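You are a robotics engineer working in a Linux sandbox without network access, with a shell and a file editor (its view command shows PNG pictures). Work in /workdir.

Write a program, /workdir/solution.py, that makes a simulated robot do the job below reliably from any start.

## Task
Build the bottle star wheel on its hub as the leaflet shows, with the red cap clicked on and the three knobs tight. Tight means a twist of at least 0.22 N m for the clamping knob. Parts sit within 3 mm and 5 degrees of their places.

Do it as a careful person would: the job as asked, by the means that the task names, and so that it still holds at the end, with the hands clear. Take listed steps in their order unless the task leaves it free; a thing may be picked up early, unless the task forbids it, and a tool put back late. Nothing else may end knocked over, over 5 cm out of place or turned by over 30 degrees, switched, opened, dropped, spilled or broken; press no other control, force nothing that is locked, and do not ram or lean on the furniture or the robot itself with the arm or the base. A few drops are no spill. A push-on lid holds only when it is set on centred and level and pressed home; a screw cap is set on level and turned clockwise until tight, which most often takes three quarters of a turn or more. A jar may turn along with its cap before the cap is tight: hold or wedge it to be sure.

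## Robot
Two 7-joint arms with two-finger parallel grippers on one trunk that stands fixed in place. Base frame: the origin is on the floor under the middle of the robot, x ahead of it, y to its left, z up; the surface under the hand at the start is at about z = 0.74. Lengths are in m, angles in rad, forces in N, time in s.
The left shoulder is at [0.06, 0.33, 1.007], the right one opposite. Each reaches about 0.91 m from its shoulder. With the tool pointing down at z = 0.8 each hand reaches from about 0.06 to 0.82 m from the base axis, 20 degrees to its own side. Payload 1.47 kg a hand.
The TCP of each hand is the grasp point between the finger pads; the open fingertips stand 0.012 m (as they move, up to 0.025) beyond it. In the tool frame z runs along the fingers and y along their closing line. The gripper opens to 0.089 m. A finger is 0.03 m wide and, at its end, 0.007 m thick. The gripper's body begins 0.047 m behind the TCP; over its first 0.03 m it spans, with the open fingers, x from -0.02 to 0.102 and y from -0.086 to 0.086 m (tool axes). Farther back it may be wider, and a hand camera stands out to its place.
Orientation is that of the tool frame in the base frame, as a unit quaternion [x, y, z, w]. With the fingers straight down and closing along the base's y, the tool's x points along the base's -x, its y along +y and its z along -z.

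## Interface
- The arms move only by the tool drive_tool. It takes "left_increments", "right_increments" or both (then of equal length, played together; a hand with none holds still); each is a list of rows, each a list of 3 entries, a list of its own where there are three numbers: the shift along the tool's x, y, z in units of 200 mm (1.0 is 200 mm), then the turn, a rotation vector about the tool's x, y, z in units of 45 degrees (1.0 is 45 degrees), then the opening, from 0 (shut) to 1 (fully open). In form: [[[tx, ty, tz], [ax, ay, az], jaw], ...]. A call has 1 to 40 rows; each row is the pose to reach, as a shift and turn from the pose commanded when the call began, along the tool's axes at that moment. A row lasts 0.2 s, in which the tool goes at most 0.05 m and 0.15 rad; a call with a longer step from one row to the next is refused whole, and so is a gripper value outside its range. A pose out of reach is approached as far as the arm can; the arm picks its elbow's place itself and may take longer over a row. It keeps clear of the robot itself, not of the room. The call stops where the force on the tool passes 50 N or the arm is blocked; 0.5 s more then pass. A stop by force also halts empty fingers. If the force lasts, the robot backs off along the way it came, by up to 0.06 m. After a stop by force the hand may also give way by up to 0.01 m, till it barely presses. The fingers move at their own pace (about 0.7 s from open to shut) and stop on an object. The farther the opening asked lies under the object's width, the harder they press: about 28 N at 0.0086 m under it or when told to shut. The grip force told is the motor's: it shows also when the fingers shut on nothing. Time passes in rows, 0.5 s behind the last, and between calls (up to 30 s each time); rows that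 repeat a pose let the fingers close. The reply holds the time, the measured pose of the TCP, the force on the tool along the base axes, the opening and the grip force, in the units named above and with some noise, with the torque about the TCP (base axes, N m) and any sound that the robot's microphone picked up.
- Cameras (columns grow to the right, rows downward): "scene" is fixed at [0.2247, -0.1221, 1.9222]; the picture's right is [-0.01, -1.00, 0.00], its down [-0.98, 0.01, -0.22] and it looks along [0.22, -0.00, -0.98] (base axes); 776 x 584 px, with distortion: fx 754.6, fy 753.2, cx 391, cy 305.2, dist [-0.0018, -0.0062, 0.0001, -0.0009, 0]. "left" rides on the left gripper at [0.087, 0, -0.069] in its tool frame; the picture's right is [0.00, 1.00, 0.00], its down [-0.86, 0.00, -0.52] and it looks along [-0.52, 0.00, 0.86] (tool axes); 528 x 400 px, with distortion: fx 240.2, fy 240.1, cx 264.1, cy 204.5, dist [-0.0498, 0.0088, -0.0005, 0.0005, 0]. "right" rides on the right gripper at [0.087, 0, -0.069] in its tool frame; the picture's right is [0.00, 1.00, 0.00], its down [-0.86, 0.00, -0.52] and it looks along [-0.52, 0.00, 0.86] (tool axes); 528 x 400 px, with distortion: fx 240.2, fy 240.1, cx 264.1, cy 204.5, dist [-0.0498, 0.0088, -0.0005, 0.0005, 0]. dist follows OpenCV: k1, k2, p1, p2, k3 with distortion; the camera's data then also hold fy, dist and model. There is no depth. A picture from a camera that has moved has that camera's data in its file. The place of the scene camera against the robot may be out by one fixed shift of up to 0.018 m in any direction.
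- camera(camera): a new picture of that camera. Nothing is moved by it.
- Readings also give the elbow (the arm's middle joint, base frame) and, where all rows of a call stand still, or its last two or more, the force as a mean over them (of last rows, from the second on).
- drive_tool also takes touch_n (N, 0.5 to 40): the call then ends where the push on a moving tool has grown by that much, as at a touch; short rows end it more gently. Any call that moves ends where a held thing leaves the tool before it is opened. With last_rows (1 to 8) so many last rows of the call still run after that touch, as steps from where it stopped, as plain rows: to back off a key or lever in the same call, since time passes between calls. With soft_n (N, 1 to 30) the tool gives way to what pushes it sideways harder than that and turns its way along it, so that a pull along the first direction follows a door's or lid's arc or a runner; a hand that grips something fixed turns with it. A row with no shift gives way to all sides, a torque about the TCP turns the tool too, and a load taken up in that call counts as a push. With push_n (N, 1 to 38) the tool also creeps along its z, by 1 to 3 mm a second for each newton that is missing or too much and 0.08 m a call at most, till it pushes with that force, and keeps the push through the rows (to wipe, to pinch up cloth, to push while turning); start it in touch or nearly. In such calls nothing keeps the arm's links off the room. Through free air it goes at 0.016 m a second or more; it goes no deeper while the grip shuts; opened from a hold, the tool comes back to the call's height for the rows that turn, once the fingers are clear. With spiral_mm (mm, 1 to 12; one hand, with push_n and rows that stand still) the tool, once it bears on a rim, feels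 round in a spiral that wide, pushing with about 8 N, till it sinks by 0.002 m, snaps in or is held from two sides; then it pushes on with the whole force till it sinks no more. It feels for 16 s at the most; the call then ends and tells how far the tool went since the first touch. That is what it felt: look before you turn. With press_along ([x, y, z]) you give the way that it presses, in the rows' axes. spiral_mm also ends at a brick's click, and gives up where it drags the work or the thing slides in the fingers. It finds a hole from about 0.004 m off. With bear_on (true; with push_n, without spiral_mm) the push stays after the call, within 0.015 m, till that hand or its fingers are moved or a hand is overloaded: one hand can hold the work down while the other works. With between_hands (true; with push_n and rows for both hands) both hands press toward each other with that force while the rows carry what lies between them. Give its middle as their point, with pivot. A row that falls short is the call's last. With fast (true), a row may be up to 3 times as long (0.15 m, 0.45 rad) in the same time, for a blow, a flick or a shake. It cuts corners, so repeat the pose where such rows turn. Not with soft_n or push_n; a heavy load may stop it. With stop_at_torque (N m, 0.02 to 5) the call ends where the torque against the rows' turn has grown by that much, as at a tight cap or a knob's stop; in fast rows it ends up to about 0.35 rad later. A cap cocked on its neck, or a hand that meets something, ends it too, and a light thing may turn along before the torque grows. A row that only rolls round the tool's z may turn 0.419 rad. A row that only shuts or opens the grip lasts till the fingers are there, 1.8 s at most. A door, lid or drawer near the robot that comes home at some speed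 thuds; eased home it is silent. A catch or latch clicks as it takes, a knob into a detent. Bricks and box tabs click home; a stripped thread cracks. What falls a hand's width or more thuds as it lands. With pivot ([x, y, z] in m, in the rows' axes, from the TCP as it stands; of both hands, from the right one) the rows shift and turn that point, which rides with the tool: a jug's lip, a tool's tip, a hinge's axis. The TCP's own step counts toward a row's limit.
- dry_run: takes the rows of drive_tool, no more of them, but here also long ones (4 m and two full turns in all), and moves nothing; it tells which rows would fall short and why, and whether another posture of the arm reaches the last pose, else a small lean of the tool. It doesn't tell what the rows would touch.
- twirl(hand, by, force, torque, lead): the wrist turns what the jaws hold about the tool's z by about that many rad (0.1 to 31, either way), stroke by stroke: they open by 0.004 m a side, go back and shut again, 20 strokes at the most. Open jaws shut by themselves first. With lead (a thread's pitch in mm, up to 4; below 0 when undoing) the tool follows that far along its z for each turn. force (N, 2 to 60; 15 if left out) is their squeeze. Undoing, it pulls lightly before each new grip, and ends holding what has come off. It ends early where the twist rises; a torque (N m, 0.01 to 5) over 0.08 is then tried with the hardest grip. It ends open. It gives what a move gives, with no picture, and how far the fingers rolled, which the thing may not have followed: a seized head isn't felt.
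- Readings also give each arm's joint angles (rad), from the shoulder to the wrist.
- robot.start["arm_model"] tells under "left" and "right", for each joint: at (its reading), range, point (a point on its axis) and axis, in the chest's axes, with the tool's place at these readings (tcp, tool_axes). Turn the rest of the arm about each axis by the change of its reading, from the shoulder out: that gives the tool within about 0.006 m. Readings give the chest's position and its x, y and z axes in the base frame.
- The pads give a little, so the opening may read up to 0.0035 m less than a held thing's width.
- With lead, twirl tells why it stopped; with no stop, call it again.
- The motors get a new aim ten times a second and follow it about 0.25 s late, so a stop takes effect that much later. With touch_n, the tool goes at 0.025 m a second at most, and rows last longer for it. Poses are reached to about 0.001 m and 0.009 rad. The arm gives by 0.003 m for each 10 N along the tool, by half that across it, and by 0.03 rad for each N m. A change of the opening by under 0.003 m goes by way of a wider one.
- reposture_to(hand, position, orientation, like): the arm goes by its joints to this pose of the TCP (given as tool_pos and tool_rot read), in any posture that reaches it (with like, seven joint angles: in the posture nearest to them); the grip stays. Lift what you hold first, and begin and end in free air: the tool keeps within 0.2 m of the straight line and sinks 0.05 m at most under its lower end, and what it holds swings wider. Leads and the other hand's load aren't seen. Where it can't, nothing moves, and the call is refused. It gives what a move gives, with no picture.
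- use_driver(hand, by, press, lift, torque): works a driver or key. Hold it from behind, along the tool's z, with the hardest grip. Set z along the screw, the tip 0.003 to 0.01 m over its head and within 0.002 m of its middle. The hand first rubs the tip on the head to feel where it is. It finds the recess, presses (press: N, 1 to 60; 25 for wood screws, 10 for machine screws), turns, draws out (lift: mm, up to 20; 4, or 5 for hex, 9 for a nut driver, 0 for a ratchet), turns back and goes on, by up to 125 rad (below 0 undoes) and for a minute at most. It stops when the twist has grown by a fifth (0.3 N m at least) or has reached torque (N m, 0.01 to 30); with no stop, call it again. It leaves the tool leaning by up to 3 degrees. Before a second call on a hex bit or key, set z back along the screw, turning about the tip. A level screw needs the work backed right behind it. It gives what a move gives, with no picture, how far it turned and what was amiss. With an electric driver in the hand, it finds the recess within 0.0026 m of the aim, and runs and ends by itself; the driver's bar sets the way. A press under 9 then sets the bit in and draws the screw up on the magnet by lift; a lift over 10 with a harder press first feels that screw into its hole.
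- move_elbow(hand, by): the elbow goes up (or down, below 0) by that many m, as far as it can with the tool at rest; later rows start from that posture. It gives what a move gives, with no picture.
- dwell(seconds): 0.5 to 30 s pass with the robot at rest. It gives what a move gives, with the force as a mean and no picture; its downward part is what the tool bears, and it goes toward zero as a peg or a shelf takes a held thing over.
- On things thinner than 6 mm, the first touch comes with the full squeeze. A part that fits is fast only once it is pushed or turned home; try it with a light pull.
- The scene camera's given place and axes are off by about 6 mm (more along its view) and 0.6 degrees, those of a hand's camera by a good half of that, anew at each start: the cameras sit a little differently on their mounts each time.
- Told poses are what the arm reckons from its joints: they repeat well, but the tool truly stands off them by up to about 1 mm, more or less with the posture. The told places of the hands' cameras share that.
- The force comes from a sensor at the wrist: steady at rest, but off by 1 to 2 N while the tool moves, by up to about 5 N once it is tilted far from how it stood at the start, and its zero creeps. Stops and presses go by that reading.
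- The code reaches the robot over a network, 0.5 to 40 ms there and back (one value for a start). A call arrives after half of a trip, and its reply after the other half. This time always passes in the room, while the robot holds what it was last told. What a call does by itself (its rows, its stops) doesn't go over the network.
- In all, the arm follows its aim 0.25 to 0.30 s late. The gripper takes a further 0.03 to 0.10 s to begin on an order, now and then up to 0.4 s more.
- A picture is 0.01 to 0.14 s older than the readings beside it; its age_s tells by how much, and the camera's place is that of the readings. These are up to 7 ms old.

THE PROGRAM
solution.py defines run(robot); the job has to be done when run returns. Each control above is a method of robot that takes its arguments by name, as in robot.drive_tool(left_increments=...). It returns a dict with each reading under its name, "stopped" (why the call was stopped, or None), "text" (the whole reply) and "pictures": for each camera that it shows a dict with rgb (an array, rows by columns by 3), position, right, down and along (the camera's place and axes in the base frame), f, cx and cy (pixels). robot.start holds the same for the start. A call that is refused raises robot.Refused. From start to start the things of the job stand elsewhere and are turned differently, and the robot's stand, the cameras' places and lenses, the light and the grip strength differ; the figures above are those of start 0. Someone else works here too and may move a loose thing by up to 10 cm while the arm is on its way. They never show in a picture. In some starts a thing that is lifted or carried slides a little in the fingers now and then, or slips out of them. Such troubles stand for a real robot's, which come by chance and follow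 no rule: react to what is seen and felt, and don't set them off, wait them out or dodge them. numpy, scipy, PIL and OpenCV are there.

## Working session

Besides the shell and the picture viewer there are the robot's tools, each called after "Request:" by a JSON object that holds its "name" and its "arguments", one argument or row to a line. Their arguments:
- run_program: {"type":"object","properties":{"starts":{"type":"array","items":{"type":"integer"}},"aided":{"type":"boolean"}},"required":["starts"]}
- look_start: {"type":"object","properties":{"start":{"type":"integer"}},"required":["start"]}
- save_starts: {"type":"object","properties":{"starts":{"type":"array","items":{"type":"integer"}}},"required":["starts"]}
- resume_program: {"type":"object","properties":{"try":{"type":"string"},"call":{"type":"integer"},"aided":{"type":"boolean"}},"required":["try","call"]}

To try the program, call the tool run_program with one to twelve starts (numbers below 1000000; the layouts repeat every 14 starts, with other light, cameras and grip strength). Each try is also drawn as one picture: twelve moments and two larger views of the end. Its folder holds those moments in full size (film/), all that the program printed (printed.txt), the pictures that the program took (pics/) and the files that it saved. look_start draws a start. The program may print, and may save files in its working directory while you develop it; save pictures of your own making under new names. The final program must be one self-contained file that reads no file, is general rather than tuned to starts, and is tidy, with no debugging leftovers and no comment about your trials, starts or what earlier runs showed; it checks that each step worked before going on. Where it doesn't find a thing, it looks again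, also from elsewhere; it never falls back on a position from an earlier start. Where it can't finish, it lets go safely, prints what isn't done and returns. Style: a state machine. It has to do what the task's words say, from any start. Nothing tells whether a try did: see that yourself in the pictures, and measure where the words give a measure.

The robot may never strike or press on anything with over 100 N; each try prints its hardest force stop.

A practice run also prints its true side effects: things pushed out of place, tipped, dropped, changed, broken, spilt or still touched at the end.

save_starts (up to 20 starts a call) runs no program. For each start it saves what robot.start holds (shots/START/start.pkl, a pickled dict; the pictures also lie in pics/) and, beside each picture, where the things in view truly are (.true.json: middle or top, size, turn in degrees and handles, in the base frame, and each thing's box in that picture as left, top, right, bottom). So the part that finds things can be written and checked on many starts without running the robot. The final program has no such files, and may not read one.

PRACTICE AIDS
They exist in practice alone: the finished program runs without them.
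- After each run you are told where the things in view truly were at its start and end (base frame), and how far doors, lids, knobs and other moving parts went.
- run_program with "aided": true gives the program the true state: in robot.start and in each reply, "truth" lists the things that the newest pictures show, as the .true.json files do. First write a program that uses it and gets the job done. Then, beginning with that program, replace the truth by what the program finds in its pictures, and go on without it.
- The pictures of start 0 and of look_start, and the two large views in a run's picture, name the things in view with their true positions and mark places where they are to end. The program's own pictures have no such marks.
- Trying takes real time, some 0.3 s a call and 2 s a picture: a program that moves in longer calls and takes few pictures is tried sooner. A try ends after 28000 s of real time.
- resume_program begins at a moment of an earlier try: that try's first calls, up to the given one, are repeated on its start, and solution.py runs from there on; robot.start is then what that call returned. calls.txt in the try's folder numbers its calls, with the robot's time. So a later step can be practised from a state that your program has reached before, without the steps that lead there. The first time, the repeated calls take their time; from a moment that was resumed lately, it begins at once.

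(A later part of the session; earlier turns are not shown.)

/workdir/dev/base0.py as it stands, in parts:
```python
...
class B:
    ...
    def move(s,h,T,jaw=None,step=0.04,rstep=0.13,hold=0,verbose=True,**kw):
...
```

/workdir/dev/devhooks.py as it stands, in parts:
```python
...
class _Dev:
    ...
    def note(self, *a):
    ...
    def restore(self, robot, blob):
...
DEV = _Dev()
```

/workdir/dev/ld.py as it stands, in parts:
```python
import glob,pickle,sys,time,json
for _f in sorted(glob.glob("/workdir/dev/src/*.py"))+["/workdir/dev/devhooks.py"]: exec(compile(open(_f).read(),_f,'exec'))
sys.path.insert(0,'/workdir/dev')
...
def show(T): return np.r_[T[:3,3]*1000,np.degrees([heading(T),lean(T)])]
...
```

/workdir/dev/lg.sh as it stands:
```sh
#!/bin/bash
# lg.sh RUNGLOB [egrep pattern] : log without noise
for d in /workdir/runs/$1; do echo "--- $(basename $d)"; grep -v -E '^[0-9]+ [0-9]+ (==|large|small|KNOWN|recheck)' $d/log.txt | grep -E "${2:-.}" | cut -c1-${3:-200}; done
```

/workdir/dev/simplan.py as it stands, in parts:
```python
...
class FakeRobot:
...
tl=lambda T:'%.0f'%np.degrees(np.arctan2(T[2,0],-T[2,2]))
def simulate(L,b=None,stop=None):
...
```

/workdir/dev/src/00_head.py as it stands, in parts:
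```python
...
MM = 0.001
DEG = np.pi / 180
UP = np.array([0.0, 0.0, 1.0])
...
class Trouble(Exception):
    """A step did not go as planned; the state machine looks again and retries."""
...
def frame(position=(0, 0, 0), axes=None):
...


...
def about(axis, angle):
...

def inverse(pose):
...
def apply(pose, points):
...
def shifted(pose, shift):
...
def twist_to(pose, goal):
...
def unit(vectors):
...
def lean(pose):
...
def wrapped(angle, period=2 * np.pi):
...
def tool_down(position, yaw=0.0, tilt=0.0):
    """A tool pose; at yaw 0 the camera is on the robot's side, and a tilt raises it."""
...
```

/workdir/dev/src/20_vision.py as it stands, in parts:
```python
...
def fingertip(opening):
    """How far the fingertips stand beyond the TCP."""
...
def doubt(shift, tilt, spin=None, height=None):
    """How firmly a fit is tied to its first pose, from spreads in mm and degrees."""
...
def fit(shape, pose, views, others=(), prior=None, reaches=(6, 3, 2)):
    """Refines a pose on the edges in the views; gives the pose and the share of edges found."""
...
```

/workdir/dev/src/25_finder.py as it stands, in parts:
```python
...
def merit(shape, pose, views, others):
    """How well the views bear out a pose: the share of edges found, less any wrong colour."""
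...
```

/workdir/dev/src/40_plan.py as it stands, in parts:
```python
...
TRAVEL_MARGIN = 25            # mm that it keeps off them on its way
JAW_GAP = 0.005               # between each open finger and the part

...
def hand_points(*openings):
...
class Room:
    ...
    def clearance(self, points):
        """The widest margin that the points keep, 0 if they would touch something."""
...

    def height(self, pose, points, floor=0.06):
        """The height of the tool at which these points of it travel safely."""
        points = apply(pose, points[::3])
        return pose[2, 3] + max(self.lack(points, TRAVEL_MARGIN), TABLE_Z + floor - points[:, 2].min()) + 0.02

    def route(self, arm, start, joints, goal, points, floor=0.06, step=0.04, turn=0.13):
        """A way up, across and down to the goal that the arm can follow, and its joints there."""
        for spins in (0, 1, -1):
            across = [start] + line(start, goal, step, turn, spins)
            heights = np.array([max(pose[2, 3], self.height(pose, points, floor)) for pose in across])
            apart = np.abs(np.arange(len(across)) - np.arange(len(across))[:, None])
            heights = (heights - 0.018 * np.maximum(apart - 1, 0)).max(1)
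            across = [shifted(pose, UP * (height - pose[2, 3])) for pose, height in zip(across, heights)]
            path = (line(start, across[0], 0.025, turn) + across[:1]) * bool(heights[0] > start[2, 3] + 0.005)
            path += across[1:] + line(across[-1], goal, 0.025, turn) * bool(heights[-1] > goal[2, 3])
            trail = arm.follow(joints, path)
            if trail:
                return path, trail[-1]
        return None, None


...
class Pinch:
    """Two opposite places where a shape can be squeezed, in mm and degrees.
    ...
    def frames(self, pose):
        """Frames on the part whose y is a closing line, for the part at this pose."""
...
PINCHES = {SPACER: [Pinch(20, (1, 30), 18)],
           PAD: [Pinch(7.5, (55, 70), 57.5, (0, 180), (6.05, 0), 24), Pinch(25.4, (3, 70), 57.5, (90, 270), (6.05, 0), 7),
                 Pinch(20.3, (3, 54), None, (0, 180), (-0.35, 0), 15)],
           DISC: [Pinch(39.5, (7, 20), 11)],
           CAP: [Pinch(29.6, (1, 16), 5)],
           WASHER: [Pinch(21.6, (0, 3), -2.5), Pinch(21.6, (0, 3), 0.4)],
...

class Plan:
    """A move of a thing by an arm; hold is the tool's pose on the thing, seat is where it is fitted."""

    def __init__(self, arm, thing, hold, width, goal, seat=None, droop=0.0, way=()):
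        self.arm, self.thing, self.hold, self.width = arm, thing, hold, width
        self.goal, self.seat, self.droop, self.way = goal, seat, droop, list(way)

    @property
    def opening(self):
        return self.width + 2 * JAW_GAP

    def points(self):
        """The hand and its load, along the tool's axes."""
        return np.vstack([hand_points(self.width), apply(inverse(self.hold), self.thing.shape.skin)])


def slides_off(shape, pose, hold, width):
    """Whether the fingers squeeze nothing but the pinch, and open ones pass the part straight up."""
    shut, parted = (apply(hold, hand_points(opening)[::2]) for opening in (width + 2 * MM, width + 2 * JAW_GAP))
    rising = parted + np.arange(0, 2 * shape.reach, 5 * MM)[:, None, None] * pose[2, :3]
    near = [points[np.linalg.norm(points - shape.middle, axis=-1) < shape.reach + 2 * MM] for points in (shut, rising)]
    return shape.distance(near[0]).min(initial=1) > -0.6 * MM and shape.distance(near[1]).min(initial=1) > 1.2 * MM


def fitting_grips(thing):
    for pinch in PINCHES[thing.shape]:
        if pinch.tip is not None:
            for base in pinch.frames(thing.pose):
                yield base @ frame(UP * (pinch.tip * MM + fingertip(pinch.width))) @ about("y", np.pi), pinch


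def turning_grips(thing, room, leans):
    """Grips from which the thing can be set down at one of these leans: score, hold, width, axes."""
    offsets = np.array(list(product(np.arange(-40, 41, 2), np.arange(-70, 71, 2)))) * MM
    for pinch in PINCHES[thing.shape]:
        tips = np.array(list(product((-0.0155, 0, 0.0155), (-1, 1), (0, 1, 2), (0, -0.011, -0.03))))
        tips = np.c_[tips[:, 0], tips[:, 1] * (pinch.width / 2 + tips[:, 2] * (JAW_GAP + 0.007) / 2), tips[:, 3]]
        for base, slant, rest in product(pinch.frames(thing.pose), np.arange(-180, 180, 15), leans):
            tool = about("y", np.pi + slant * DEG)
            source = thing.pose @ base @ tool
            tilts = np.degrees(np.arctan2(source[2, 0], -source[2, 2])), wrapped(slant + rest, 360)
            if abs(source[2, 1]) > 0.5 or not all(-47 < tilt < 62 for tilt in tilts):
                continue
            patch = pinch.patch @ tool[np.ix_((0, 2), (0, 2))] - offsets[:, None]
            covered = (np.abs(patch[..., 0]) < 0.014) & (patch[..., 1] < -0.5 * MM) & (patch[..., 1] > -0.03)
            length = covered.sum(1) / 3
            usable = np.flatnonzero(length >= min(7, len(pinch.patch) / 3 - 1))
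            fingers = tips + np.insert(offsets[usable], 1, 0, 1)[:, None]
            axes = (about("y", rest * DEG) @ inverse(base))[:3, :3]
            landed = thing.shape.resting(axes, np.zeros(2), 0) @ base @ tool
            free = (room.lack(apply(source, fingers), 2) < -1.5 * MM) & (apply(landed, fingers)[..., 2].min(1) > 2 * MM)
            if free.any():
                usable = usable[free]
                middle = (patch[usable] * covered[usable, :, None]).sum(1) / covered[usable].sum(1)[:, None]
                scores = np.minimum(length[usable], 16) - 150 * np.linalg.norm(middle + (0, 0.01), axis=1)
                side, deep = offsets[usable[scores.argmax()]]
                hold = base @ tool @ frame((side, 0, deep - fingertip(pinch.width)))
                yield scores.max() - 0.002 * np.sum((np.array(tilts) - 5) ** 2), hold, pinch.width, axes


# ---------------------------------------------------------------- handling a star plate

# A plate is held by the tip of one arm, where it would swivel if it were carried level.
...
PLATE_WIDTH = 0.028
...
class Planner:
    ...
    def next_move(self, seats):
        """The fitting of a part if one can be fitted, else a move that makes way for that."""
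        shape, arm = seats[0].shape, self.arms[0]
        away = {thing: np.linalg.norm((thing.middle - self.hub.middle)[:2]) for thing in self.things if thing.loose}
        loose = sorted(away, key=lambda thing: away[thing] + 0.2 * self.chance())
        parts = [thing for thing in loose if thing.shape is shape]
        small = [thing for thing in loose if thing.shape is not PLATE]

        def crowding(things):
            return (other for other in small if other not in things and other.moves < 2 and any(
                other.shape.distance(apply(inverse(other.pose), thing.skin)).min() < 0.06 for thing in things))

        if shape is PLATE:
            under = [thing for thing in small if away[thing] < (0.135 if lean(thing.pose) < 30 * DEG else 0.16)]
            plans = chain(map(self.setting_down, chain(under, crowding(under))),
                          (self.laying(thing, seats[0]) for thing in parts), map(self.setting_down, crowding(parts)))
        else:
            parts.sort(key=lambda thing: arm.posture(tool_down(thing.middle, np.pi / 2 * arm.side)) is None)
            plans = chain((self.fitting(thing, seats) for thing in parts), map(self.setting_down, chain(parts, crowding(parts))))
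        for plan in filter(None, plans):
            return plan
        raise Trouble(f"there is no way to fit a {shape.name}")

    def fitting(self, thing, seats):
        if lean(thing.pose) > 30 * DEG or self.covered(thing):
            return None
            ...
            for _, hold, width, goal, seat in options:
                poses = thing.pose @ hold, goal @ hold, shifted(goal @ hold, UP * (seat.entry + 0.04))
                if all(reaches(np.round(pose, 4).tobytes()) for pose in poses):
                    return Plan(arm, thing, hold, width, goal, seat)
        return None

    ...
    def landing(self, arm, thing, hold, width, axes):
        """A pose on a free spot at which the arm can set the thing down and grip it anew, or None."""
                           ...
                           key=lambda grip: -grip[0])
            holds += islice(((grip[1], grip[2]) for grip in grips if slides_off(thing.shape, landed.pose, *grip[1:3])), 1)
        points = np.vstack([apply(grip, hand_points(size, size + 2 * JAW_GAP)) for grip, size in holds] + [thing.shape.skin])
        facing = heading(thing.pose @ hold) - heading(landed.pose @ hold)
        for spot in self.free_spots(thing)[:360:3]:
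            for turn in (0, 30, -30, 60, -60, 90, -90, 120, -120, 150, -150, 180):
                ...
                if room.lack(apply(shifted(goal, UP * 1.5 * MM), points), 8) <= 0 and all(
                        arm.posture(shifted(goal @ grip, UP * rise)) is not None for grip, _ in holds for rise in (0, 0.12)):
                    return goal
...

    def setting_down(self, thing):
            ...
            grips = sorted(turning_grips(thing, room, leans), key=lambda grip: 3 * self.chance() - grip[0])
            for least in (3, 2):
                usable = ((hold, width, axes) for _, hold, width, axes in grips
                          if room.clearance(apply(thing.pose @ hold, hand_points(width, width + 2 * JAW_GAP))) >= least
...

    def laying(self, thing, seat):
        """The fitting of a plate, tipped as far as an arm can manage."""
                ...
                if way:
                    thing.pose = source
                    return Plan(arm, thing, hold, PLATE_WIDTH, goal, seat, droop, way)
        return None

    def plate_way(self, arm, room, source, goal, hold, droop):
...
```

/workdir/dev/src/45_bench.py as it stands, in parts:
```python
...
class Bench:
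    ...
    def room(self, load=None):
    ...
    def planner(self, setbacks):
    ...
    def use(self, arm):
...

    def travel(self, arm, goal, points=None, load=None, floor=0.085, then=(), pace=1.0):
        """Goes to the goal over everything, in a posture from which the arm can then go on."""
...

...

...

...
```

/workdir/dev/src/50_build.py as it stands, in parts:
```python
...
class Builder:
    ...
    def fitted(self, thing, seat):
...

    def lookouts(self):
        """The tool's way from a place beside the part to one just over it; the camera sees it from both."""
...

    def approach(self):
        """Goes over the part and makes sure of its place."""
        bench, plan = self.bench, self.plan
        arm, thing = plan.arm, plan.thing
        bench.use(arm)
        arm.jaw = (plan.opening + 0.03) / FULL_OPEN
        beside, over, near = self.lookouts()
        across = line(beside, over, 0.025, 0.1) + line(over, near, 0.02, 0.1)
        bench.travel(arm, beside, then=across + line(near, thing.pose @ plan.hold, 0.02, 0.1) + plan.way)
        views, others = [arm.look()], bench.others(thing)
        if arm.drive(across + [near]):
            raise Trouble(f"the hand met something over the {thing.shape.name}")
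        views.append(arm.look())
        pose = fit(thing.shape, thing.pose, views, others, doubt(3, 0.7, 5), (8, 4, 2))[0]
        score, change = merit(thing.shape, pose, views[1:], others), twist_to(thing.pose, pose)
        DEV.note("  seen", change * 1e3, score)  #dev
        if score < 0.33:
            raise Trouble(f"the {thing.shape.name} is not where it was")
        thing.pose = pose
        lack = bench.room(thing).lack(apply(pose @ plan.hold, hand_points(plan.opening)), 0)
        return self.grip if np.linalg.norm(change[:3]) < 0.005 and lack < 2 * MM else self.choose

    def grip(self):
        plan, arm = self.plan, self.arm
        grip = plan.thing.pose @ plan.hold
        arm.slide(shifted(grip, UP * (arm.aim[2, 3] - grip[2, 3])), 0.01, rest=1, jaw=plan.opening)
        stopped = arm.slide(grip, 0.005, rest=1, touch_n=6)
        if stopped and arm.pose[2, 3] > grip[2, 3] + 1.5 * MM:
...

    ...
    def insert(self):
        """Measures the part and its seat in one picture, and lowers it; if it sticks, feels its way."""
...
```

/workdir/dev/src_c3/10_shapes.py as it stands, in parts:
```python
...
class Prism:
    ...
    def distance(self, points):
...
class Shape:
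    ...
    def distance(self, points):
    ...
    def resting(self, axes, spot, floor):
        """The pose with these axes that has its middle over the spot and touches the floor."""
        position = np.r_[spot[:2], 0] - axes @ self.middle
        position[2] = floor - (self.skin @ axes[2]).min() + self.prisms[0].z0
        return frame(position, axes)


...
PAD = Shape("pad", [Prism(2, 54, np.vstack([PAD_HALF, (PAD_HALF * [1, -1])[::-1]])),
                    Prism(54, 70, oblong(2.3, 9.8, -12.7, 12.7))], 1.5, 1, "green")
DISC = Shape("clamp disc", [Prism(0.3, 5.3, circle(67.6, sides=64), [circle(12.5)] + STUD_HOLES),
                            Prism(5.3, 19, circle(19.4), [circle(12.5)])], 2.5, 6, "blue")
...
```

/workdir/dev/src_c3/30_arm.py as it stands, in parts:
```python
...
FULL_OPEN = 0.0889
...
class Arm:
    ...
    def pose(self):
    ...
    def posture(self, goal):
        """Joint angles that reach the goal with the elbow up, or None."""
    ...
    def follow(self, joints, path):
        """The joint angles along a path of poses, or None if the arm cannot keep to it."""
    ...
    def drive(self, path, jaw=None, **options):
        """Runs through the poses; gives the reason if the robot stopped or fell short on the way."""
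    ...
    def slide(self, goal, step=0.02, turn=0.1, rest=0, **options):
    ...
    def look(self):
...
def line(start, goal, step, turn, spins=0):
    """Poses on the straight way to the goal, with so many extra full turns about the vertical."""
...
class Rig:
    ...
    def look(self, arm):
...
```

```bash
cd /workdir
dev/lg.sh '020_start42' 'pad|TROUBLE' 190 | head -40; grep -E 'KNOWN pad|small pad' runs/020_start42/log.txt | cut -c1-100 | tail -22; dev/lg.sh '020_start45' 'twirl|felt' 230 | head -12
```

```text
--- 020_start42
102 156 examine pad [336.7 171.6 772.1 -69.2 117.6] 0.467
266 500 PLAN right pad [ 661.3 -115.7 739.8 -179.6 0. ] -> [ 590. -114.2 775.5 30.1 0. ] seat w 7.5 droop 0 tool [ 655.2 -115.7 822.1 -89.6 180. ] tilt 0.00353
283 527   CHECK pad [ 0.3 1. -0.07 -1.27 2.02 25.92] 0.697
283 527 PLAN right pad [411.7 122.6 739.7 61.1 0.1] -> [529.4 -79.3 775.5 90.1 0. ] seat w 7.5 droop 0 tool [414.6 127.9 821.9 151.1 179.9] tilt -0.0513
306 556   CHECK pad [-0.47 0.32 -0.51 -6.91 0.91 12.91] 0.688
306 556 PLAN right pad [293.6 261.8 740.6 24.9 0. ] -> [ 468.9 -114.3 775.5 150.1 0. ] seat w 7.5 droop 0 tool [299.1 264.4 822.9 114.9 180. ] tilt -0.0108
327 587   CHECK pad [ -0.4 -0.04 -0.19 0.75 -10.24 4.4 ] 0.753
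327 587 PLAN left pad [533.6 349.6 739.4 39.8 0. ] -> [ 469. -184.2 775.5 -149.9 0. ] seat w 7.5 droop 0 tool [538.2 353.5 821.7 129.8 180. ] tilt -0.0119
350 629   CHECK pad [ 0.99 0.62 1.35 36.91 -11.26 13.09] 0.66
350 629 PLAN left pad [ 378.4 334.3 740.3 -128.6 0. ] -> [ 498. 40. 740. -128.6 0. ] table w 25.4 droop 0 tool [374.6 329.5 815.2 51.4 180. ] tilt 0.00426
367 652 PLAN right pad [ 498. 40.7 740.2 -128.6 0.7] -> [ 529.5 -219.1 775.5 -89.9 0. ] seat w 7.5 droop 0 tool [495.1 36.7 822.5 -38.6 179.3] tilt -0.152
391 688   CHECK pad [ 0.61 -0.29 -0.47 6.27 -1.01 21.39] 0.643
391 688 TROUBLE there is no way to fit a pad 
455 758 examine pad [337.6 105.5 747.5 -10. 61.5] 0.727
483 835 TROUBLE there is no way to fit a pad 
547 912 examine pad [337.5 105.1 747.6 -9.7 61.9] 0.739
575 990 TROUBLE there is no way to fit a pad 
135 286 KNOWN pad [ 378.4 334.3 740.3 -128.6 0. ] 0.674
135 286 KNOWN pad [533.6 349.6 739.4 39.8 0. ] 0.702
135 286 KNOWN pad [411.7 122.6 739.7 61.1 0.1] 0.692
135 286 KNOWN pad [ 661.3 -115.7 739.8 -179.6 0. ] 0.744
135 286 KNOWN pad [293.6 261.8 740.6 24.9 0. ] 0.73
135 286 KNOWN pad [337.7 105.1 747.7 -9.9 61.8] 0.798
455 758 small pad [337.6 105.5 747.5 -10. 61.5] 0.727
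461 791 small pad [337.9 105.2 748.3 -9.7 62.3] 0.801
483 835 KNOWN pad [ 590. -114.2 775. 30.1 0. ] 0.744
483 835 KNOWN pad [529.4 -79.3 775. 90.1 0. ] 0.692
483 835 KNOWN pad [ 468.9 -114.3 775. 150.1 0. ] 0.73
483 835 KNOWN pad [ 469. -184.2 775. -149.9 0. ] 0.702
483 835 KNOWN pad [ 529.5 -219.1 775. -89.9 0. ] 0.674
483 835 KNOWN pad [337.9 105.2 748.3 -9.7 62.3] 0.801
547 912 small pad [337.5 105.1 747.6 -9.7 61.9] 0.739
553 946 small pad [337.6 105.2 747.5 -9.9 61.9] 0.809
575 990 KNOWN pad [ 590. -114.2 775. 30.1 0. ] 0.744
575 990 KNOWN pad [529.4 -79.3 775. 90.1 0. ] 0.692
575 990 KNOWN pad [ 468.9 -114.3 775. 150.1 0. ] 0.73
575 990 KNOWN pad [ 469. -184.2 775. -149.9 0. ] 0.702
575 990 KNOWN pad [ 529.5 -219.1 775. -89.9 0. ] 0.674
575 990 KNOWN pad [337.6 105.2 747.5 -9.9 61.9] 0.809
--- 020_start45
581 936     TEXT twirl ['fingers rolled: 10.402', 'strokes: 4'] ['fingers rolled', 'strokes']
581 936   twirled [ 572.23 -148.58 899.09] F [0.3 0.2 0.1] Tq [-0.04 0.04 -0.01] op 47.5 0.1 None
587 981     TEXT twirl ['fingers rolled: 10.402', 'strokes: 5'] ['fingers rolled', 'strokes']
587 981   twirled [ 571.63 -149.58 894.39] F [0.3 0.5 0. ] Tq [-0.1 0.03 -0.02] op 47.5 0.0 None
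593 1034     TEXT twirl ['fingers rolled: 10.402', 'strokes: 5'] ['fingers rolled', 'strokes']
593 1034   twirled [ 571.53 -149.58 896.09] F [ 0.4 0. -0.1] Tq [ 0. 0.04 -0.02] op 47.5 0.0 None
596 1073     TEXT twirl ['fingers rolled: 6.65', 'strokes: 5', 'stopped: the twist at the wrist rose to the torque asked for'] ['fingers rolled', 'strokes']
596 1073   twirled [ 571.33 -149.88 895.39] F [ 0.3 0.1 -0.1] Tq [-0.03 0.04 -0.02] op 47.5 0.1 the twist at the wrist rose to the torque asked for
600 1080   felt top 1.4 [ 571.83 -148.68 903.29] F [0.5 0.2 0.4] Tq [-0.03 0.05 -0.01] op 0.0 22.6 stopped in row 14 (right hand): the force on the tool changed by as much as was asked; the
619 1144     TEXT twirl ['fingers rolled: 10.402', 'strokes: 4'] ['fingers rolled', 'strokes']
619 1144   twirled [ 509.33 -112.38 897.99] F [ 0.2 0.1 -0.1] Tq [-0.02 0.01 -0.01] op 47.5 0.1 None
```

```bash
cd /workdir; grep -n -E 'PLAN.*pad|TROUBLE|examine|set down|landed|above table|small pad' runs/020_start49/log.txt | cut -c1-210 | tail -48
```

```text
463:642 1114 small pad [455.2 132.4 749.8 126.4 90. ] 0.648
465:642 1114 PLAN right pad [455.2 132.4 749.8 126.4 90. ] -> [454.4 132.4 751.8 -80.8 90. ] table w 25.4 droop 0 tool [ 431.1 114.6 768.6 -144.3 178.9] tilt 0.013
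474:656 1143   landed [429.5 114.23 768.78] F [0.5 0.5 0.9] Tq [-0.08 0.12 0.04] op 25.9 27.7 stopped in row 6 (right hand): the force on the tool changed by as much as was asked; the 
475:656 1143   above table -1.47
477:665 1159 small pad [454.7 132.6 750. 126.8 90. ] 0.648
479:665 1159 PLAN right pad [454.7 132.6 750. 126.8 90. ] -> [454.3 132.6 751.8 -80.5 90. ] table w 25.4 droop 0 tool [ 430.7 114.6 768.8 -143.9 178.8] tilt 0.0152
488:679 1188   landed [430.4 115.03 769.18] F [0.7 0.2 1.2] Tq [-0.03 0.11 0.04] op 25.9 27.5 stopped in row 7 (right hand): the force on the tool changed by as much as was asked; the 
489:679 1188   above table -1.98
491:688 1203 small pad [454.8 132.9 749.6 127.1 90. ] 0.647
493:688 1203 PLAN right pad [454.8 132.9 749.6 127.1 90. ] -> [454.3 132.6 751.8 -80.5 90. ] table w 25.4 droop 0 tool [ 430.8 115. 768.5 -143.9 179.2] tilt 0.0141
502:702 1232   landed [429.9 114.93 769.08] F [1.1 0.7 1. ] Tq [-0.08 0.18 0.04] op 25.9 28.2 stopped in row 6 (right hand): the force on the tool changed by as much as was asked; the 
503:702 1232   above table -1.52
505:711 1247 small pad [454.9 132.9 750.2 126.8 90. ] 0.645
507:711 1247 PLAN right pad [454.9 132.9 750.2 126.8 90. ] -> [454.2 132.7 751.8 -80.3 90. ] table w 25.4 droop 0 tool [ 422.9 109. 767. -143.7 178.8] tilt 0.0111
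516:725 1277   landed [422.3 109.73 766.98] F [0.8 0.4 1. ] Tq [-0.08 0.12 0.04] op 25.9 27.8 stopped in row 6 (right hand): the force on the tool changed by as much as was asked; the 
517:725 1277   above table -1.62
519:734 1292 small pad [454.6 133.8 749.8 127.1 90. ] 0.65
521:734 1292 TROUBLE there is no way to fit a pad 
534:802 1379 small pad [454.7 133.5 749.6 -54.5 90. ] 0.609
542:802 1379 == examine
543:802 1379 examine pad [454.7 133.5 749.6 -54.5 90. ] 0.609
544:808 1418 small pad [454.6 133.6 749.7 127.1 90. ] 0.649
545:808 1418 examine knob [ 673.1 -138.4 754.6 -166.3 90. ] 0.61
572:814 1435 PLAN right pad [454.6 133.6 749.7 127.1 90. ] -> [ 454.1 132.8 751.8 -143.5 90. ] table w 25.4 droop 0 tool [422.6 109.6 768.5 36.5 179.2] tilt -0.00858
581:827 1455   landed [422. 108.43 770.08] F [0.5 0.6 0.9] Tq [-0.09 0.1 0.05] op 25.9 27.4 stopped in row 6 (right hand): the force on the tool changed by as much as was asked; the 
582:827 1455   above table -0.693
584:836 1473 small pad [453.3 132.2 749.8 127.7 90. ] 0.651
586:836 1473 PLAN right pad [453.3 132.2 749.8 127.7 90. ] -> [ 454. 132.9 751.8 -143.2 90. ] table w 25.4 droop 0 tool [421.5 108.1 768.7 36.8 179.1] tilt -0.0157
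595:849 1497   landed [422.6 109.03 769.68] F [0.6 0.5 0.7] Tq [-0.07 0.09 0.04] op 25.9 28.2 stopped in row 7 (right hand): the force on the tool changed by as much as was asked; the 
596:849 1497   above table -0.879
598:858 1515 small pad [454. 133.3 749.9 127.9 90. ] 0.652
600:858 1515 PLAN right pad [454. 133.3 749.9 127.9 90. ] -> [ 453.9 133.2 751.8 -142.8 90. ] table w 25.4 droop 0 tool [422.4 108.8 768.7 37.2 178.8] tilt -0.0152
609:871 1538   landed [422. 108.73 768.28] F [0.8 0.6 1.2] Tq [-0.07 0.14 0.03] op 25.9 28.2 stopped in row 6 (right hand): the force on the tool changed by as much as was asked; the 
610:871 1538   above table -1.83
612:880 1556 small pad [453.5 133.1 749.8 128.4 90. ] 0.653
614:880 1556 PLAN right pad [453.5 133.1 749.8 128.4 90. ] -> [ 453.8 133.3 751.8 -142.5 90. ] table w 25.4 droop 0 tool [422. 108.4 768.6 37.5 178.9] tilt -0.0166
623:893 1580   landed [422.2 108.63 769.68] F [0.4 0.6 0.9] Tq [-0.08 0.06 0.03] op 25.9 27.7 stopped in row 7 (right hand): the force on the tool changed by as much as was asked; the 
624:893 1580   above table -1.08
626:902 1597 small pad [453.5 133. 749.4 128.7 90. ] 0.65
628:902 1597 PLAN right pad [453.5 133. 749.4 128.7 90. ] -> [ 453.6 133.5 751.8 -142.1 90. ] table w 25.4 droop 0 tool [422.1 108.3 768.3 37.9 179.1] tilt -0.0127
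637:915 1620   landed [422.1 108.83 769.88] F [1. 0.5 0.8] Tq [-0.07 0.16 0.04] op 25.9 27.8 stopped in row 6 (right hand): the force on the tool changed by as much as was asked; the 
638:915 1620   above table -0.826
640:924 1638 small pad [453.6 133.1 749.6 129.1 90. ] 0.649
642:924 1638 PLAN right pad [453.6 133.1 749.6 129.1 90. ] -> [ 453.5 133.7 751.8 -141.8 90. ] table w 25.4 droop 0 tool [422.3 108.1 768.5 38.2 179. ] tilt -0.0154
651:937 1662   landed [421.6 108.53 770.18] F [0.7 0.5 1. ] Tq [-0.06 0.1 0.04] op 25.9 27.9 stopped in row 7 (right hand): the force on the tool changed by as much as was asked; the 
652:937 1662   above table -0.241
654:946 1679 small pad [453.1 133. 749.9 128.9 90. ] 0.646
656:946 1679 TROUBLE there is no way to fit a pad 
```

```bash
cd /workdir; cat >> dev/simplan.py <<'E'
def state_bench(run,call=9999):
    import zlib,base64
    R=Run(run); f=R.dir+'/state_%04d.pkl'%max(c for c in R.states if c<=call)
    return DEV.restore(FakeRobot(R.start%14),base64.b64encode(zlib.compress(open(f,'rb').read()))).bench
E
cat > /tmp/d.py <<'E'
_n=__name__; __name__='x'; exec(open('/workdir/dev/simplan.py').read())
for run,call in (('020_start42',391),('020_start49',642)):
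    b=state_bench(run,call); P=b.planner(0)
    t=[t for t in b.things if t.loose and t.shape is PAD][0]; room=P.room(t); print(run,t.pose.round(3),t.middle)
    grips=sorted(turning_grips(t,room,(0,)),key=lambda g:-g[0]); print(len(grips))
    for s,hold,width,axes in grips[:14]:
        G=t.pose@hold
        print(round(s,1),round(width*1e3),show(G).round(),tl(G),room.clearance(apply(G,hand_points(width,width+2*JAW_GAP))),slides_off(t.shape,t.pose,hold,width),slides_off(t.shape,frame(axes=axes),hold,width),[(a.hand[0],a.posture(G) is not None,a.posture(shifted(G,UP*.1)) is not None, P.landing(a,t,hold,width,axes) is not None) for a in b.arms])
E
python3 /tmp/d.py; dev/lg.sh '020_start54' 'PLAN.*pad|TROUBLE|NOT ARR|reposture' 260 | tail -12 | head -7; dev/lg.sh '020_start52' '' 220 | grep -A42 -m1 'PLAN.*disc'
```

```text
020_start42 [[ 0.94  0.35 -0.    0.34]
 [-0.16  0.44  0.88  0.1 ]
 [ 0.31 -0.82  0.47  0.75]
 [ 0.    0.    0.    1.  ]] [0.34 0.14 0.76]
16
11.7 20 [333. 148. 785.  75. 157.] -15 0 False True [('r', True, True, True), ('l', True, True, True)]
11.4 20 [ 333.  134.  777. -110.  145.] 30 0 False True [('r', False, False, True), ('l', False, True, True)]
11.4 20 [333. 134. 777.  70. 145.] -30 0 False True [('r', True, True, True), ('l', True, True, True)]
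11.0 20 [ 334.  140.  776. -117.  132.] 45 0 False True [('r', False, False, True), ('l', False, True, True)]
10.7 8 [ 342.  168.  788. -117.  132.] 45 5 False False [('r', False, False, True), ('l', False, True, True)]
10.5 20 [ 333.  148.  785. -105.  157.] 15 0 False True [('r', False, False, True), ('l', True, True, True)]
9.8 20 [334. 140. 776.  63. 132.] -45 0 False True [('r', True, True, True), ('l', True, True, True)]
9.8 20 [332. 143. 783.  80. 162.] -0 0 False True [('r', True, True, True), ('l', True, True, True)]
9.6 8 [ 341.  165.  790. -110.  145.] 30 8 False False [('r', False, False, True), ('l', True, True, True)]
9.6 8 [341. 165. 790.  70. 145.] -30 8 False False [('r', True, True, True), ('l', True, True, True)]
9.5 8 [342. 168. 788.  63. 132.] -45 0 False False [('r', False, False, True), ('l', True, True, True)]
9.0 20 [ 334.  146.  778. -128.  118.] 60 0 False True [('r', False, False, True), ('l', False, True, True)]
8.9 8 [ 343.  172.  786. -128.  118.] 60 5 False True [('r', False, False, True), ('l', False, True, True)]
8.2 8 [340. 158. 790.  75. 157.] -15 8 False False [('r', True, True, True), ('l', True, True, True)]
020_start49 [[-0.01  0.58 -0.81  0.46]
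 [ 0.02 -0.81 -0.58  0.13]
 [-1.   -0.02  0.    0.75]
 [ 0.    0.    0.    1.  ]] [0.43 0.11 0.75]
0
571 962 NOT ARRIVED there is no way there [692.2 -68.7 976.2 67.3 165. ] [748. -86.5 944.4 -24.9 158.1] [ 0.63 0.8 -0.37 1.09 -0.02 1.02 0.85]
571 962 TROUBLE the right arm did not arrive: there is no way there 
578 972 reposture right [ 0.26 0.65 0.05 1.32 0.12 0.8 -0.38] [ 0.23 -0.29 -0. 2.02 -0.02 1.38 -2.47]
582 979 PLAN right pad [757.9 -92.3 738.8 67.2 0. ] -> [588. 40. 740. 67.2 0. ] table w 25.4 droop 0 tool [759. -89.9 813.3 67.2 165. ] tilt 15
582 979 NOT ARRIVED there is no way there [691.9 -68.7 976.2 67.2 165. ] [724. -76. 899.9 154.9 177.9] [ 0.35 1.03 0.06 0.67 -0.08 1.42 -2.31]
582 979 TROUBLE the right arm did not arrive: there is no way there 
585 985 reposture right [ 0.5 1.18 -0.75 0.37 0.67 1.65 -2.46] [ 0.23 -0.29 -0. 2.02 -0.02 1.38 -2.47]
426 710 PLAN right clamp disc [ 439.3 -386.6 741. 17.6 0.1] -> [529.9 -49.5 829.5 0. 0. ] seat w 39.5 droop 0 tool [ 439.3 -386.6 776. 60. 179.9] tilt -0.0327
431 721   seen [ 0.52 -0.08 -1.1 -0.94 -0.4 35.47] 0.549
434 726   gripped [ 439.49 -386.58 774.52] F [-0.3 -0.5 -0.2] Tq [0.14 0.08 0.03] op 39.6 28.0 None
436 728   hold [-0.04 0.03 0.07 5.13 0.64 -8.2 ] [0.61 0.51 0.52 0.42 0.51 0.13 0.32]
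438 732   hold [ 0.07 0. 0.04 -0.38 3.19 -2.41] [0.63 0.53 0.18 0.46 0.52 0.13 0.31]
438 732   wheel [ 0.51 -0.28 -0.48 0.67 0.24 5.03] 0.654
444 738   inserted [530.79 -49.68 884.92] F [-0.2 0.2 -2.3] Tq [-0.03 -0.04 0.01] op 39.1 28.0 stopped in row 4 (right hand): the force on the tool changed by as much as was asked; the 
444 738   short [ 0.53 0.01 21.2 3.55 -0.59 -1.63]
444 738   short [ 0.53 0.01 21.2 3.55 -0.59 -1.63]
446 739   hold [-0.12 0.05 -0.12 -3.21 -2.77 -0.97] [0.62 0.53 0.17 0.41 0.35 0.14 0.33]
446 739   wheel [ 0.38 -0.05 -0.46 -0.55 0.27 5.05] 0.653
452 745   inserted [530.39 -49.28 884.62] F [-0.3 -0.6 -2.5] Tq [ 0.08 -0.03 0.01] op 39.1 27.8 stopped in row 4 (right hand): the force on the tool changed by as much as was asked; the 
452 745   short [ 0.2 0.14 21. 0.53 -0.72 -0.68]
453 762     TEXT drive_tool ['the right tool went since the first touch: [0.0027, -0.0036, -0.0043]'] ['the right tool went since the first touch']
453 762    pushed [533.69 -52.28 880.22] F [-0.8 1.8 4.7] Tq [ 0.05 -0.21 0.11] op 38.4 27.6 None
454 763   short [ 2.2 -4.06 16.7 -4.21 6.06 18.99]
456 765   hold [-0.26 -0.01 -4.57 0.63 9.14 -3.58] [0.29 0.51 0.2 0.52 0.16 0.13 0.18]
456 765   wheel [ 0.29 -0.21 -0.46 -0.7 1.29 4.59] 0.677
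459 768   inserted [530.59 -49.48 880.32] F [-0.2 -0.8 -2.5] Tq [0.05 0. 0. ] op 38.4 27.8 stopped in row 4 (right hand): the force on the tool changed by as much as was asked; the 
459 768   short [ 0.06 -0.24 21.28 1.37 -3.93 -0.36]
460 785     TEXT drive_tool ['the right tool went since the first touch: [-0.0034, 0.0031, 0.0]'] ['the right tool went since the first touch']
460 785    pushed [527.59 -46.28 880.12] F [-1.2 -0.3 4.4] Tq [ 0.18 -0.14 -0.03] op 38.9 28.3 None
461 787   short [ -3.34 2.26 21.38 -8.82 4.76 -83.91]
463 788   hold [ 0.03 0.04 -0. -0.94 -0.99 -1.57] [0.61 0.52 0.16 0.49 0.28 0.13 0.33]
463 788   wheel [ 0.44 -0.19 -0.48 -0.35 0.72 4.91] 0.67
469 794   inserted [530.89 -49.38 880.22] F [-0.3 -0.5 -2.7] Tq [ 0.07 -0.04 0.01] op 38.9 27.8 stopped in row 4 (right hand): the force on the tool changed by as much as was asked; the 
469 794   short [ 0.28 -0.12 21.21 0.82 -0.67 -1.69]
470 811     TEXT drive_tool ['the right tool went since the first touch: [-0.0006, -0.0043, -0.0001]'] ['the right tool went since the first touch']
470 811    pushed [530.49 -53.48 879.92] F [-2.9 -1.8 6.9] Tq [0.32 0.08 0.15] op 38.4 27.8 None
471 812   short [ -0.82 -4.92 21.11 5.77 -3.22 -63.71]
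472 813 TROUBLE the clamp disc does not go onto its seat 
475 818   hold [-0.14 0.03 -0.1 -0.77 -9.97 -1.05] [0.62 0.52 0.52 0.47 0.27 0.11 0.32]
477 821   landed [ 439.29 -386.18 770.02] F [-0.8 -0.6 -2.3] Tq [ 0.09 -0.12 0.01] op 38.4 28.1 stopped in row 7 (right hand): the force on the tool changed by as much as was asked; the 
477 821   above table 0.233
481 824   set down [-0.66 -0.04 -0.13 1.39 0.98 5.59] 0.523
481 824 PLAN right clamp disc [ 439.1 -386.7 739.8 20. 0. ] -> [529.9 -49.5 829.5 0. 0. ] seat w 39.5 droop 0 tool [ 439.2 -386.7 774.7 45. 180. ] tilt -0.0227
485 829   seen [-0.15 0.03 -0.08 -2.16 -2.28 26.18] 0.529
488 834   gripped [ 439.19 -386.38 774.72] F [-0.5 -0.3 0.3] Tq [0.14 0.01 0. ] op 40.0 27.4 None
490 835   hold [-0.12 -0.04 -0.22 6.31 -1.6 -2.3 ] [0.62 0.53 0.53 0.34 0.34 0.13 0.25]
492 839   hold [ 0.04 0.04 0.02 0.83 -0.21 0.05] [0.63 0.54 0.37 0.43 0.54 0.16 0.33]
492 839   wheel [ 0.62 -0.25 -0.55 0.77 0.07 4.54] 0.724
494 842   inserted [531.49 -48.98 884.82] F [-0.3 -0.1 -2.2] Tq [ 0.03 -0.06 0.01] op 40.0 27.8 stopped in row 4 (right hand): the force on the tool changed by as much as was asked; the 
494 842   short [ 0.78 0.46 21.07 -0.06 -0.61 -3.08]
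```

```bash
cd /workdir; cat > dev/ed.py <<'E'
H,S,V,F,A,P,B,U=['/workdir/dev/src/'+n+'.py' for n in '00_head 10_shapes 20_vision 25_finder 30_arm 40_plan 45_bench 50_build'.split()]
def sub(path, old, new):
    s=open(path).read()
    assert s.count(old)==1, (path, s.count(old), old[:60])
    open(path,'w').write(s.replace(old,new))
def between(path,a,b,new):
    s=open(path).read(); assert s.count(a)==1,(path,a,s.count(a)); i=s.index(a); j=s.index(b,i) if b else len(s)
    open(path,'w').write(s[:i]+new+s[j:])
E
python3 - <<'E'
exec(open('/workdir/dev/ed.py').read())
sub(S,"(self.skin @ axes[2]).min() + self.prisms[0].z0","(self.skin @ axes[2]).min() + self.prisms[0].z0 * max(axes[2, 2], 0)")
sub(P,"Pinch(20.3, (3, 54), None, (0, 180), (-0.35, 0), 15)],","Pinch(20.3, (3, 54), None, (0, 180), (-0.35, 0), 15), Pinch(15.8, (3, 54), None, (90, 270), (-7.55, 0), 5)],")
between(P,'class Plan:','def fitting_grips','''class Plan:
    """A move of a thing by an arm; hold is the tool's pose on the thing, seat is where it is fitted."""

    def __init__(self, arm, thing, hold, width, goal, seat=None, droop=0.0, way=()):
        self.arm, self.thing, self.hold, self.width = arm, thing, hold, width
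        self.goal, self.seat, self.droop, self.way = goal, seat, droop, list(way)
        self.lookout = []     # the tool's way from beside the thing to just over it

    @property
    def opening(self):
        return self.width + 2 * JAW_GAP

    def points(self):
        """The hand and its load, along the tool's axes."""
        return np.vstack([hand_points(self.width), apply(inverse(self.hold), self.thing.shape.skin)])


def way_out(tool):
    """The direction nearest to straight up in which open fingers keep their gap from a part."""
    return unit(UP - tool[2, 1] * tool[:3, 1])


def slides_off(shape, pose, hold, width):
    """Whether the fingers squeeze nothing but the pinch, and open ones pass the part on their way out."""
    shut, parted = (apply(hold, hand_points(opening)[::2]) for opening in (width + 2 * MM, width + 2 * JAW_GAP))
    rising = parted + np.arange(0, 2 * shape.reach, 5 * MM)[:, None, None] * (way_out(pose @ hold) @ pose[:3, :3])
    near = [points[np.linalg.norm(points - shape.middle, axis=-1) < shape.reach + 2 * MM] for points in (shut, rising)]
    return shape.distance(near[0]).min(initial=1) > -0.6 * MM and shape.distance(near[1]).min(initial=1) > 1.2 * MM


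''')
between(P,'def turning_grips','# ---------------------------------------------------------------- handling a star plate','''def turning_grips(thing, room, leans):
    """Grips from which the thing can be set down at one of these leans: score, hold, width, axes."""
    shape, offsets = thing.shape, np.array(list(product(np.arange(-40, 41, 2), np.arange(-70, 71, 2)))) * MM
    for pinch in PINCHES[shape]:
        gaps = pinch.width / 2 + np.array([MM, JAW_GAP + MM, JAW_GAP + 0.007])
        tips = np.array(list(product(np.linspace(-0.016, 0.016, 5), [*gaps, *-gaps], (0, -0.006, -0.013, -0.025))))
        for slant, rest in product(np.arange(-180, 180, 15), leans):
            tool = about("y", np.pi + slant * DEG)
            if not -47 < wrapped(slant + rest, 360) < 62:
                continue
            patch = pinch.patch @ tool[np.ix_((0, 2), (0, 2))] - offsets[:, None]
            covered = (np.abs(patch[..., 0]) < 0.014) & (patch[..., 1] < -0.5 * MM) & (patch[..., 1] > -0.03)
            usable = covered.sum(1) >= min(21, len(pinch.patch) - 3)
            patch, covered, places = patch[usable], covered[usable], np.insert(offsets[usable], 1, 0, 1)
            middle = (patch * covered[..., None]).sum(1) / covered.sum(1)[:, None]
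            scores = np.minimum(covered.sum(1) / 3, 16) - 150 * np.linalg.norm(middle + (0, 0.01), axis=1)
            for base in pinch.frames(thing.pose):
                source, axes = thing.pose @ base @ tool, (about("y", rest * DEG) @ inverse(base))[:3, :3]
                tilts = np.array([np.degrees(np.arctan2(source[2, 0], -source[2, 2])), wrapped(slant + rest, 360)])
                if abs(source[2, 1]) > 0.5 or not -47 < tilts[0] < 62:
                    continue
                fingers, landed = tips + places[:, None], shape.resting(axes, np.zeros(2), 0) @ base @ tool
                free = (room.lack(apply(source, fingers), 3) < -1.5 * MM) & (apply(landed, fingers)[..., 2].min(1) > 2 * MM)
                free[free] = shape.distance(apply(base @ tool, fingers[free])).min(1, initial=1) > 0.3 * MM
                if free.any():
                    best = np.where(free, scores, -np.inf).argmax()
                    hold = base @ tool @ frame(places[best] - UP * fingertip(pinch.width))
                    yield scores[best] - 0.002 * np.sum((tilts - 5) ** 2), hold, pinch.width, axes


''')
sub(P,'''            under = [thing for thing in small if away[thing] < (0.135 if lean(thing.pose) < 30 * DEG else 0.16)]
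''','''            under = [thing for thing in small if away[thing] < 0.135 + 0.025 * (lean(thing.pose) > 30 * DEG)
                     + 0.06 * all(other.posture(tool_down(thing.middle + 0.2 * UP, np.pi / 2 * other.side)) is None for other in self.arms)]
''')
sub(P,'''    def fitting(self, thing, seats):
''','''    def lookout(self, arm, grip, opening):
        """A way from beside a grip to just over it, so that the camera sees the part from two places."""
        room, points = self.room(), hand_points(opening + 0.03)
        over, ways = shifted(grip @ frame((0, 0, -0.025)), UP * 0.02), []
        for aside in ((0, 0.07), (0, -0.07), (0, 0.04), (0, -0.04), (0.05, 0), (-0.05, 0)):
            steps = [over] + line(over, over @ frame((*aside, 0)), 0.012, 1)
            rises = np.maximum.accumulate([max(0, room.lack(apply(step, points), 8) + 0.012) for step in steps])
            beside, above, near = (shifted(steps[k], UP * rises[j]) for k, j in ((-1, -1), (0, -1), (0, 0)))
            cost = beside[2, 3] + 0.2 * np.linalg.norm(beside[:3, 3] - arm.shoulder) - 1.5 * np.linalg.norm(aside)
            ways.append((cost, [beside] + line(beside, above, 0.025, 0.1) + line(above, near, 0.02, 0.1)))
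        for _, way in sorted(ways, key=lambda entry: entry[0]):
            if room.reaches(arm, way[0], points) and arm.follow(arm.posture(way[0]), way + line(way[-1], grip, 0.02, 0.1)):
                return way
        return []

    def workable(self, plan):
        """Whether the arm can look at the part first, and can rise with it at both ends of the move."""
        room, grip = self.room(plan.thing), plan.thing.pose @ plan.hold
        if plan.way or all(room.reaches(plan.arm, pose, plan.points()) for pose in (grip, plan.goal @ plan.hold)):
            plan.lookout = self.lookout(plan.arm, grip, plan.opening)
        return bool(plan.lookout)

    def fitting(self, thing, seats):
''')
sub(P,'''                poses = thing.pose @ hold, goal @ hold, shifted(goal @ hold, UP * (seat.entry + 0.04))
                if all(reaches(np.round(pose, 4).tobytes()) for pose in poses):
                    return Plan(arm, thing, hold, width, goal, seat)
''','''                plan = Plan(arm, thing, hold, width, goal, seat)
                if all(reaches(np.round(pose @ hold, 4).tobytes()) for pose in (thing.pose, goal)) and self.workable(plan):
                    return plan
''')
sub(P,'''    def route(self, arm, start''','''    def reaches(self, arm, pose, points):
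        """Whether the arm reaches the pose, and the height over it at which it travels."""
        rise = max(0, self.height(pose, points, TRAVEL_FLOOR) - pose[2, 3])
        return all(arm.posture(shifted(pose, UP * height)) is not None for height in (rise + 0.01, 0))

    def route(self, arm, start''')
sub(P,'''JAW_GAP = 0.005  ''','''TRAVEL_FLOOR = 0.085          # its height over the table on its way, clear of a standing pad
JAW_GAP = 0.005  ''')
sub(P,'def height(self, pose, points, floor=0.06):','def height(self, pose, points, floor):')
sub(P,'goal, points, floor=0.06, step=0.04','goal, points, floor, step=0.04')
sub(B,'load=None, floor=0.085, then=()','load=None, floor=TRAVEL_FLOOR, then=()')
sub(P,'''            holds += islice(((grip[1], grip[2]) for grip in grips if slides_off(thing.shape, landed.pose, *grip[1:3])), 1)
''','''            holds += islice(((grip[1], grip[2]) for grip in grips if slides_off(thing.shape, landed.pose, *grip[1:3])), 1)
            if len(holds) == 1:
                return None
''')
sub(P,'''arm.posture(shifted(goal @ grip, UP * rise)) is not None for grip, _ in holds for rise in (0, 0.12)):''','''room.reaches(arm, goal @ grip, apply(inverse(grip), points)) for grip, _ in holds):''')
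between(P,'''            for least in (3, 2):
''','    def laying(','''            usable = (grip[1:] for least in (3, 2) for grip in grips if self.graspable(thing, *grip[1:], least))
            for (hold, width, axes), arm in product(islice(usable, 40), self.arms):
                plan = Plan(arm, thing, hold, width, thing.pose)
                if self.workable(plan):
                    plan.goal = self.landing(arm, thing, hold, width, axes)
                    if plan.goal is not None:
                        return plan
        return None

    def graspable(self, thing, hold, width, axes, margin):
        """Whether the fingers get round the thing with this margin, and off it once it has these axes."""
        grip = thing.pose @ hold
        points = apply(grip, hand_points(width, width + 2 * JAW_GAP))
        return (all(self.room(thing).lack(points + way_out(grip) * rise, margin) <= 0 for rise in (0, 0.012, 0.024, 0.036))
                and slides_off(thing.shape, thing.pose, hold, width) and slides_off(thing.shape, frame(axes=axes), hold, width))

''')
sub(P,'''                if way:
                    thing.pose = source
                    return Plan(arm, thing, hold, PLATE_WIDTH, goal, seat, droop, way)
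''','''                if way:
                    thing.pose, plan = source, Plan(arm, thing, hold, PLATE_WIDTH, goal, seat, droop, way)
                    if self.workable(plan):
                        return plan
''')
between(U,'    def lookouts(self):','    def grip(self):','''    def approach(self):
        """Goes over the part and makes sure of its place."""
        bench, plan = self.bench, self.plan
        arm, thing = plan.arm, plan.thing
        bench.use(arm)
        arm.jaw = (plan.opening + 0.03) / FULL_OPEN
        beside, *across = plan.lookout
        bench.travel(arm, beside, then=across + line(across[-1], thing.pose @ plan.hold, 0.02, 0.1) + plan.way)
        views, others = [arm.look()], bench.others(thing)
        if arm.drive(across + across[-1:]):
            raise Trouble(f"the hand met something over the {thing.shape.name}")
        views.append(arm.look())
        fits = [fit(thing.shape, thing.pose @ about("z", turn * DEG), views, others, doubt(3, 0.7, 5), (8, 4, 2))
                for turn in (range(-30, 30, 10) if thing.shape is DISC else [0])]
        pose = max(fits, key=lambda entry: entry[1])[0]
        score, change = merit(thing.shape, pose, views[1:], others), twist_to(thing.pose, pose)
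        DEV.note("  seen", change * 1e3, score, np.array([entry[1] for entry in fits]))  #dev
        if score < 0.33:
            raise Trouble(f"the {thing.shape.name} is not where it was")
        thing.pose = pose
        lack = bench.room(thing).lack(apply(pose @ plan.hold, hand_points(plan.opening)), 0)
        as_planned = np.linalg.norm(change[:3]) < 0.005 and abs(change[5]) < 15 * DEG and lack < 2 * MM
        return self.grip if as_planned else self.choose

''')
sub(U,'''        arm.slide(shifted(grip, UP * (arm.aim[2, 3] - grip[2, 3])), 0.01, rest=1, jaw=plan.opening)
''','''        way = way_out(grip)
        arm.slide(shifted(grip, way * (arm.aim[2, 3] - grip[2, 3]) / way[2]), 0.01, rest=1, jaw=plan.opening)
''')
E
cat > /tmp/d.py <<'E'
_n=__name__; __name__='x'; exec(open('/workdir/dev/simplan.py').read())
for run,call in (('020_start42',391),('020_start49',642),('020_start54',560)):
    b=state_bench(run,call); simulate(run,b)
E
python3 /tmp/d.py
```

```text
020_start42 R:pad[62>0 w20 tilt -15>45 [34 14] to [44  2]] R:knob[70>0 w33 tilt 24>-45 [ 50 -32] to [ 46 -32]] R:knob[137>90 w16 tilt 32>-15 [ 53 -36] to [ 50 -33]] R:knob[90>0 w33 tilt 45>-45 [ 48 -32] to [ 48 -32]] 13 6s
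020_start49 R:pad[90>0 w16 tilt -30>60 [43 11] to [43 11]] R:knob[90>0 w33 tilt 45>-45 [ 68 -16] to [ 64 -19]] 11 4s
020_start54 R:pad[0>0 w8 tilt -15>-15 [76 -9] to [59  4]] 10 4s
```

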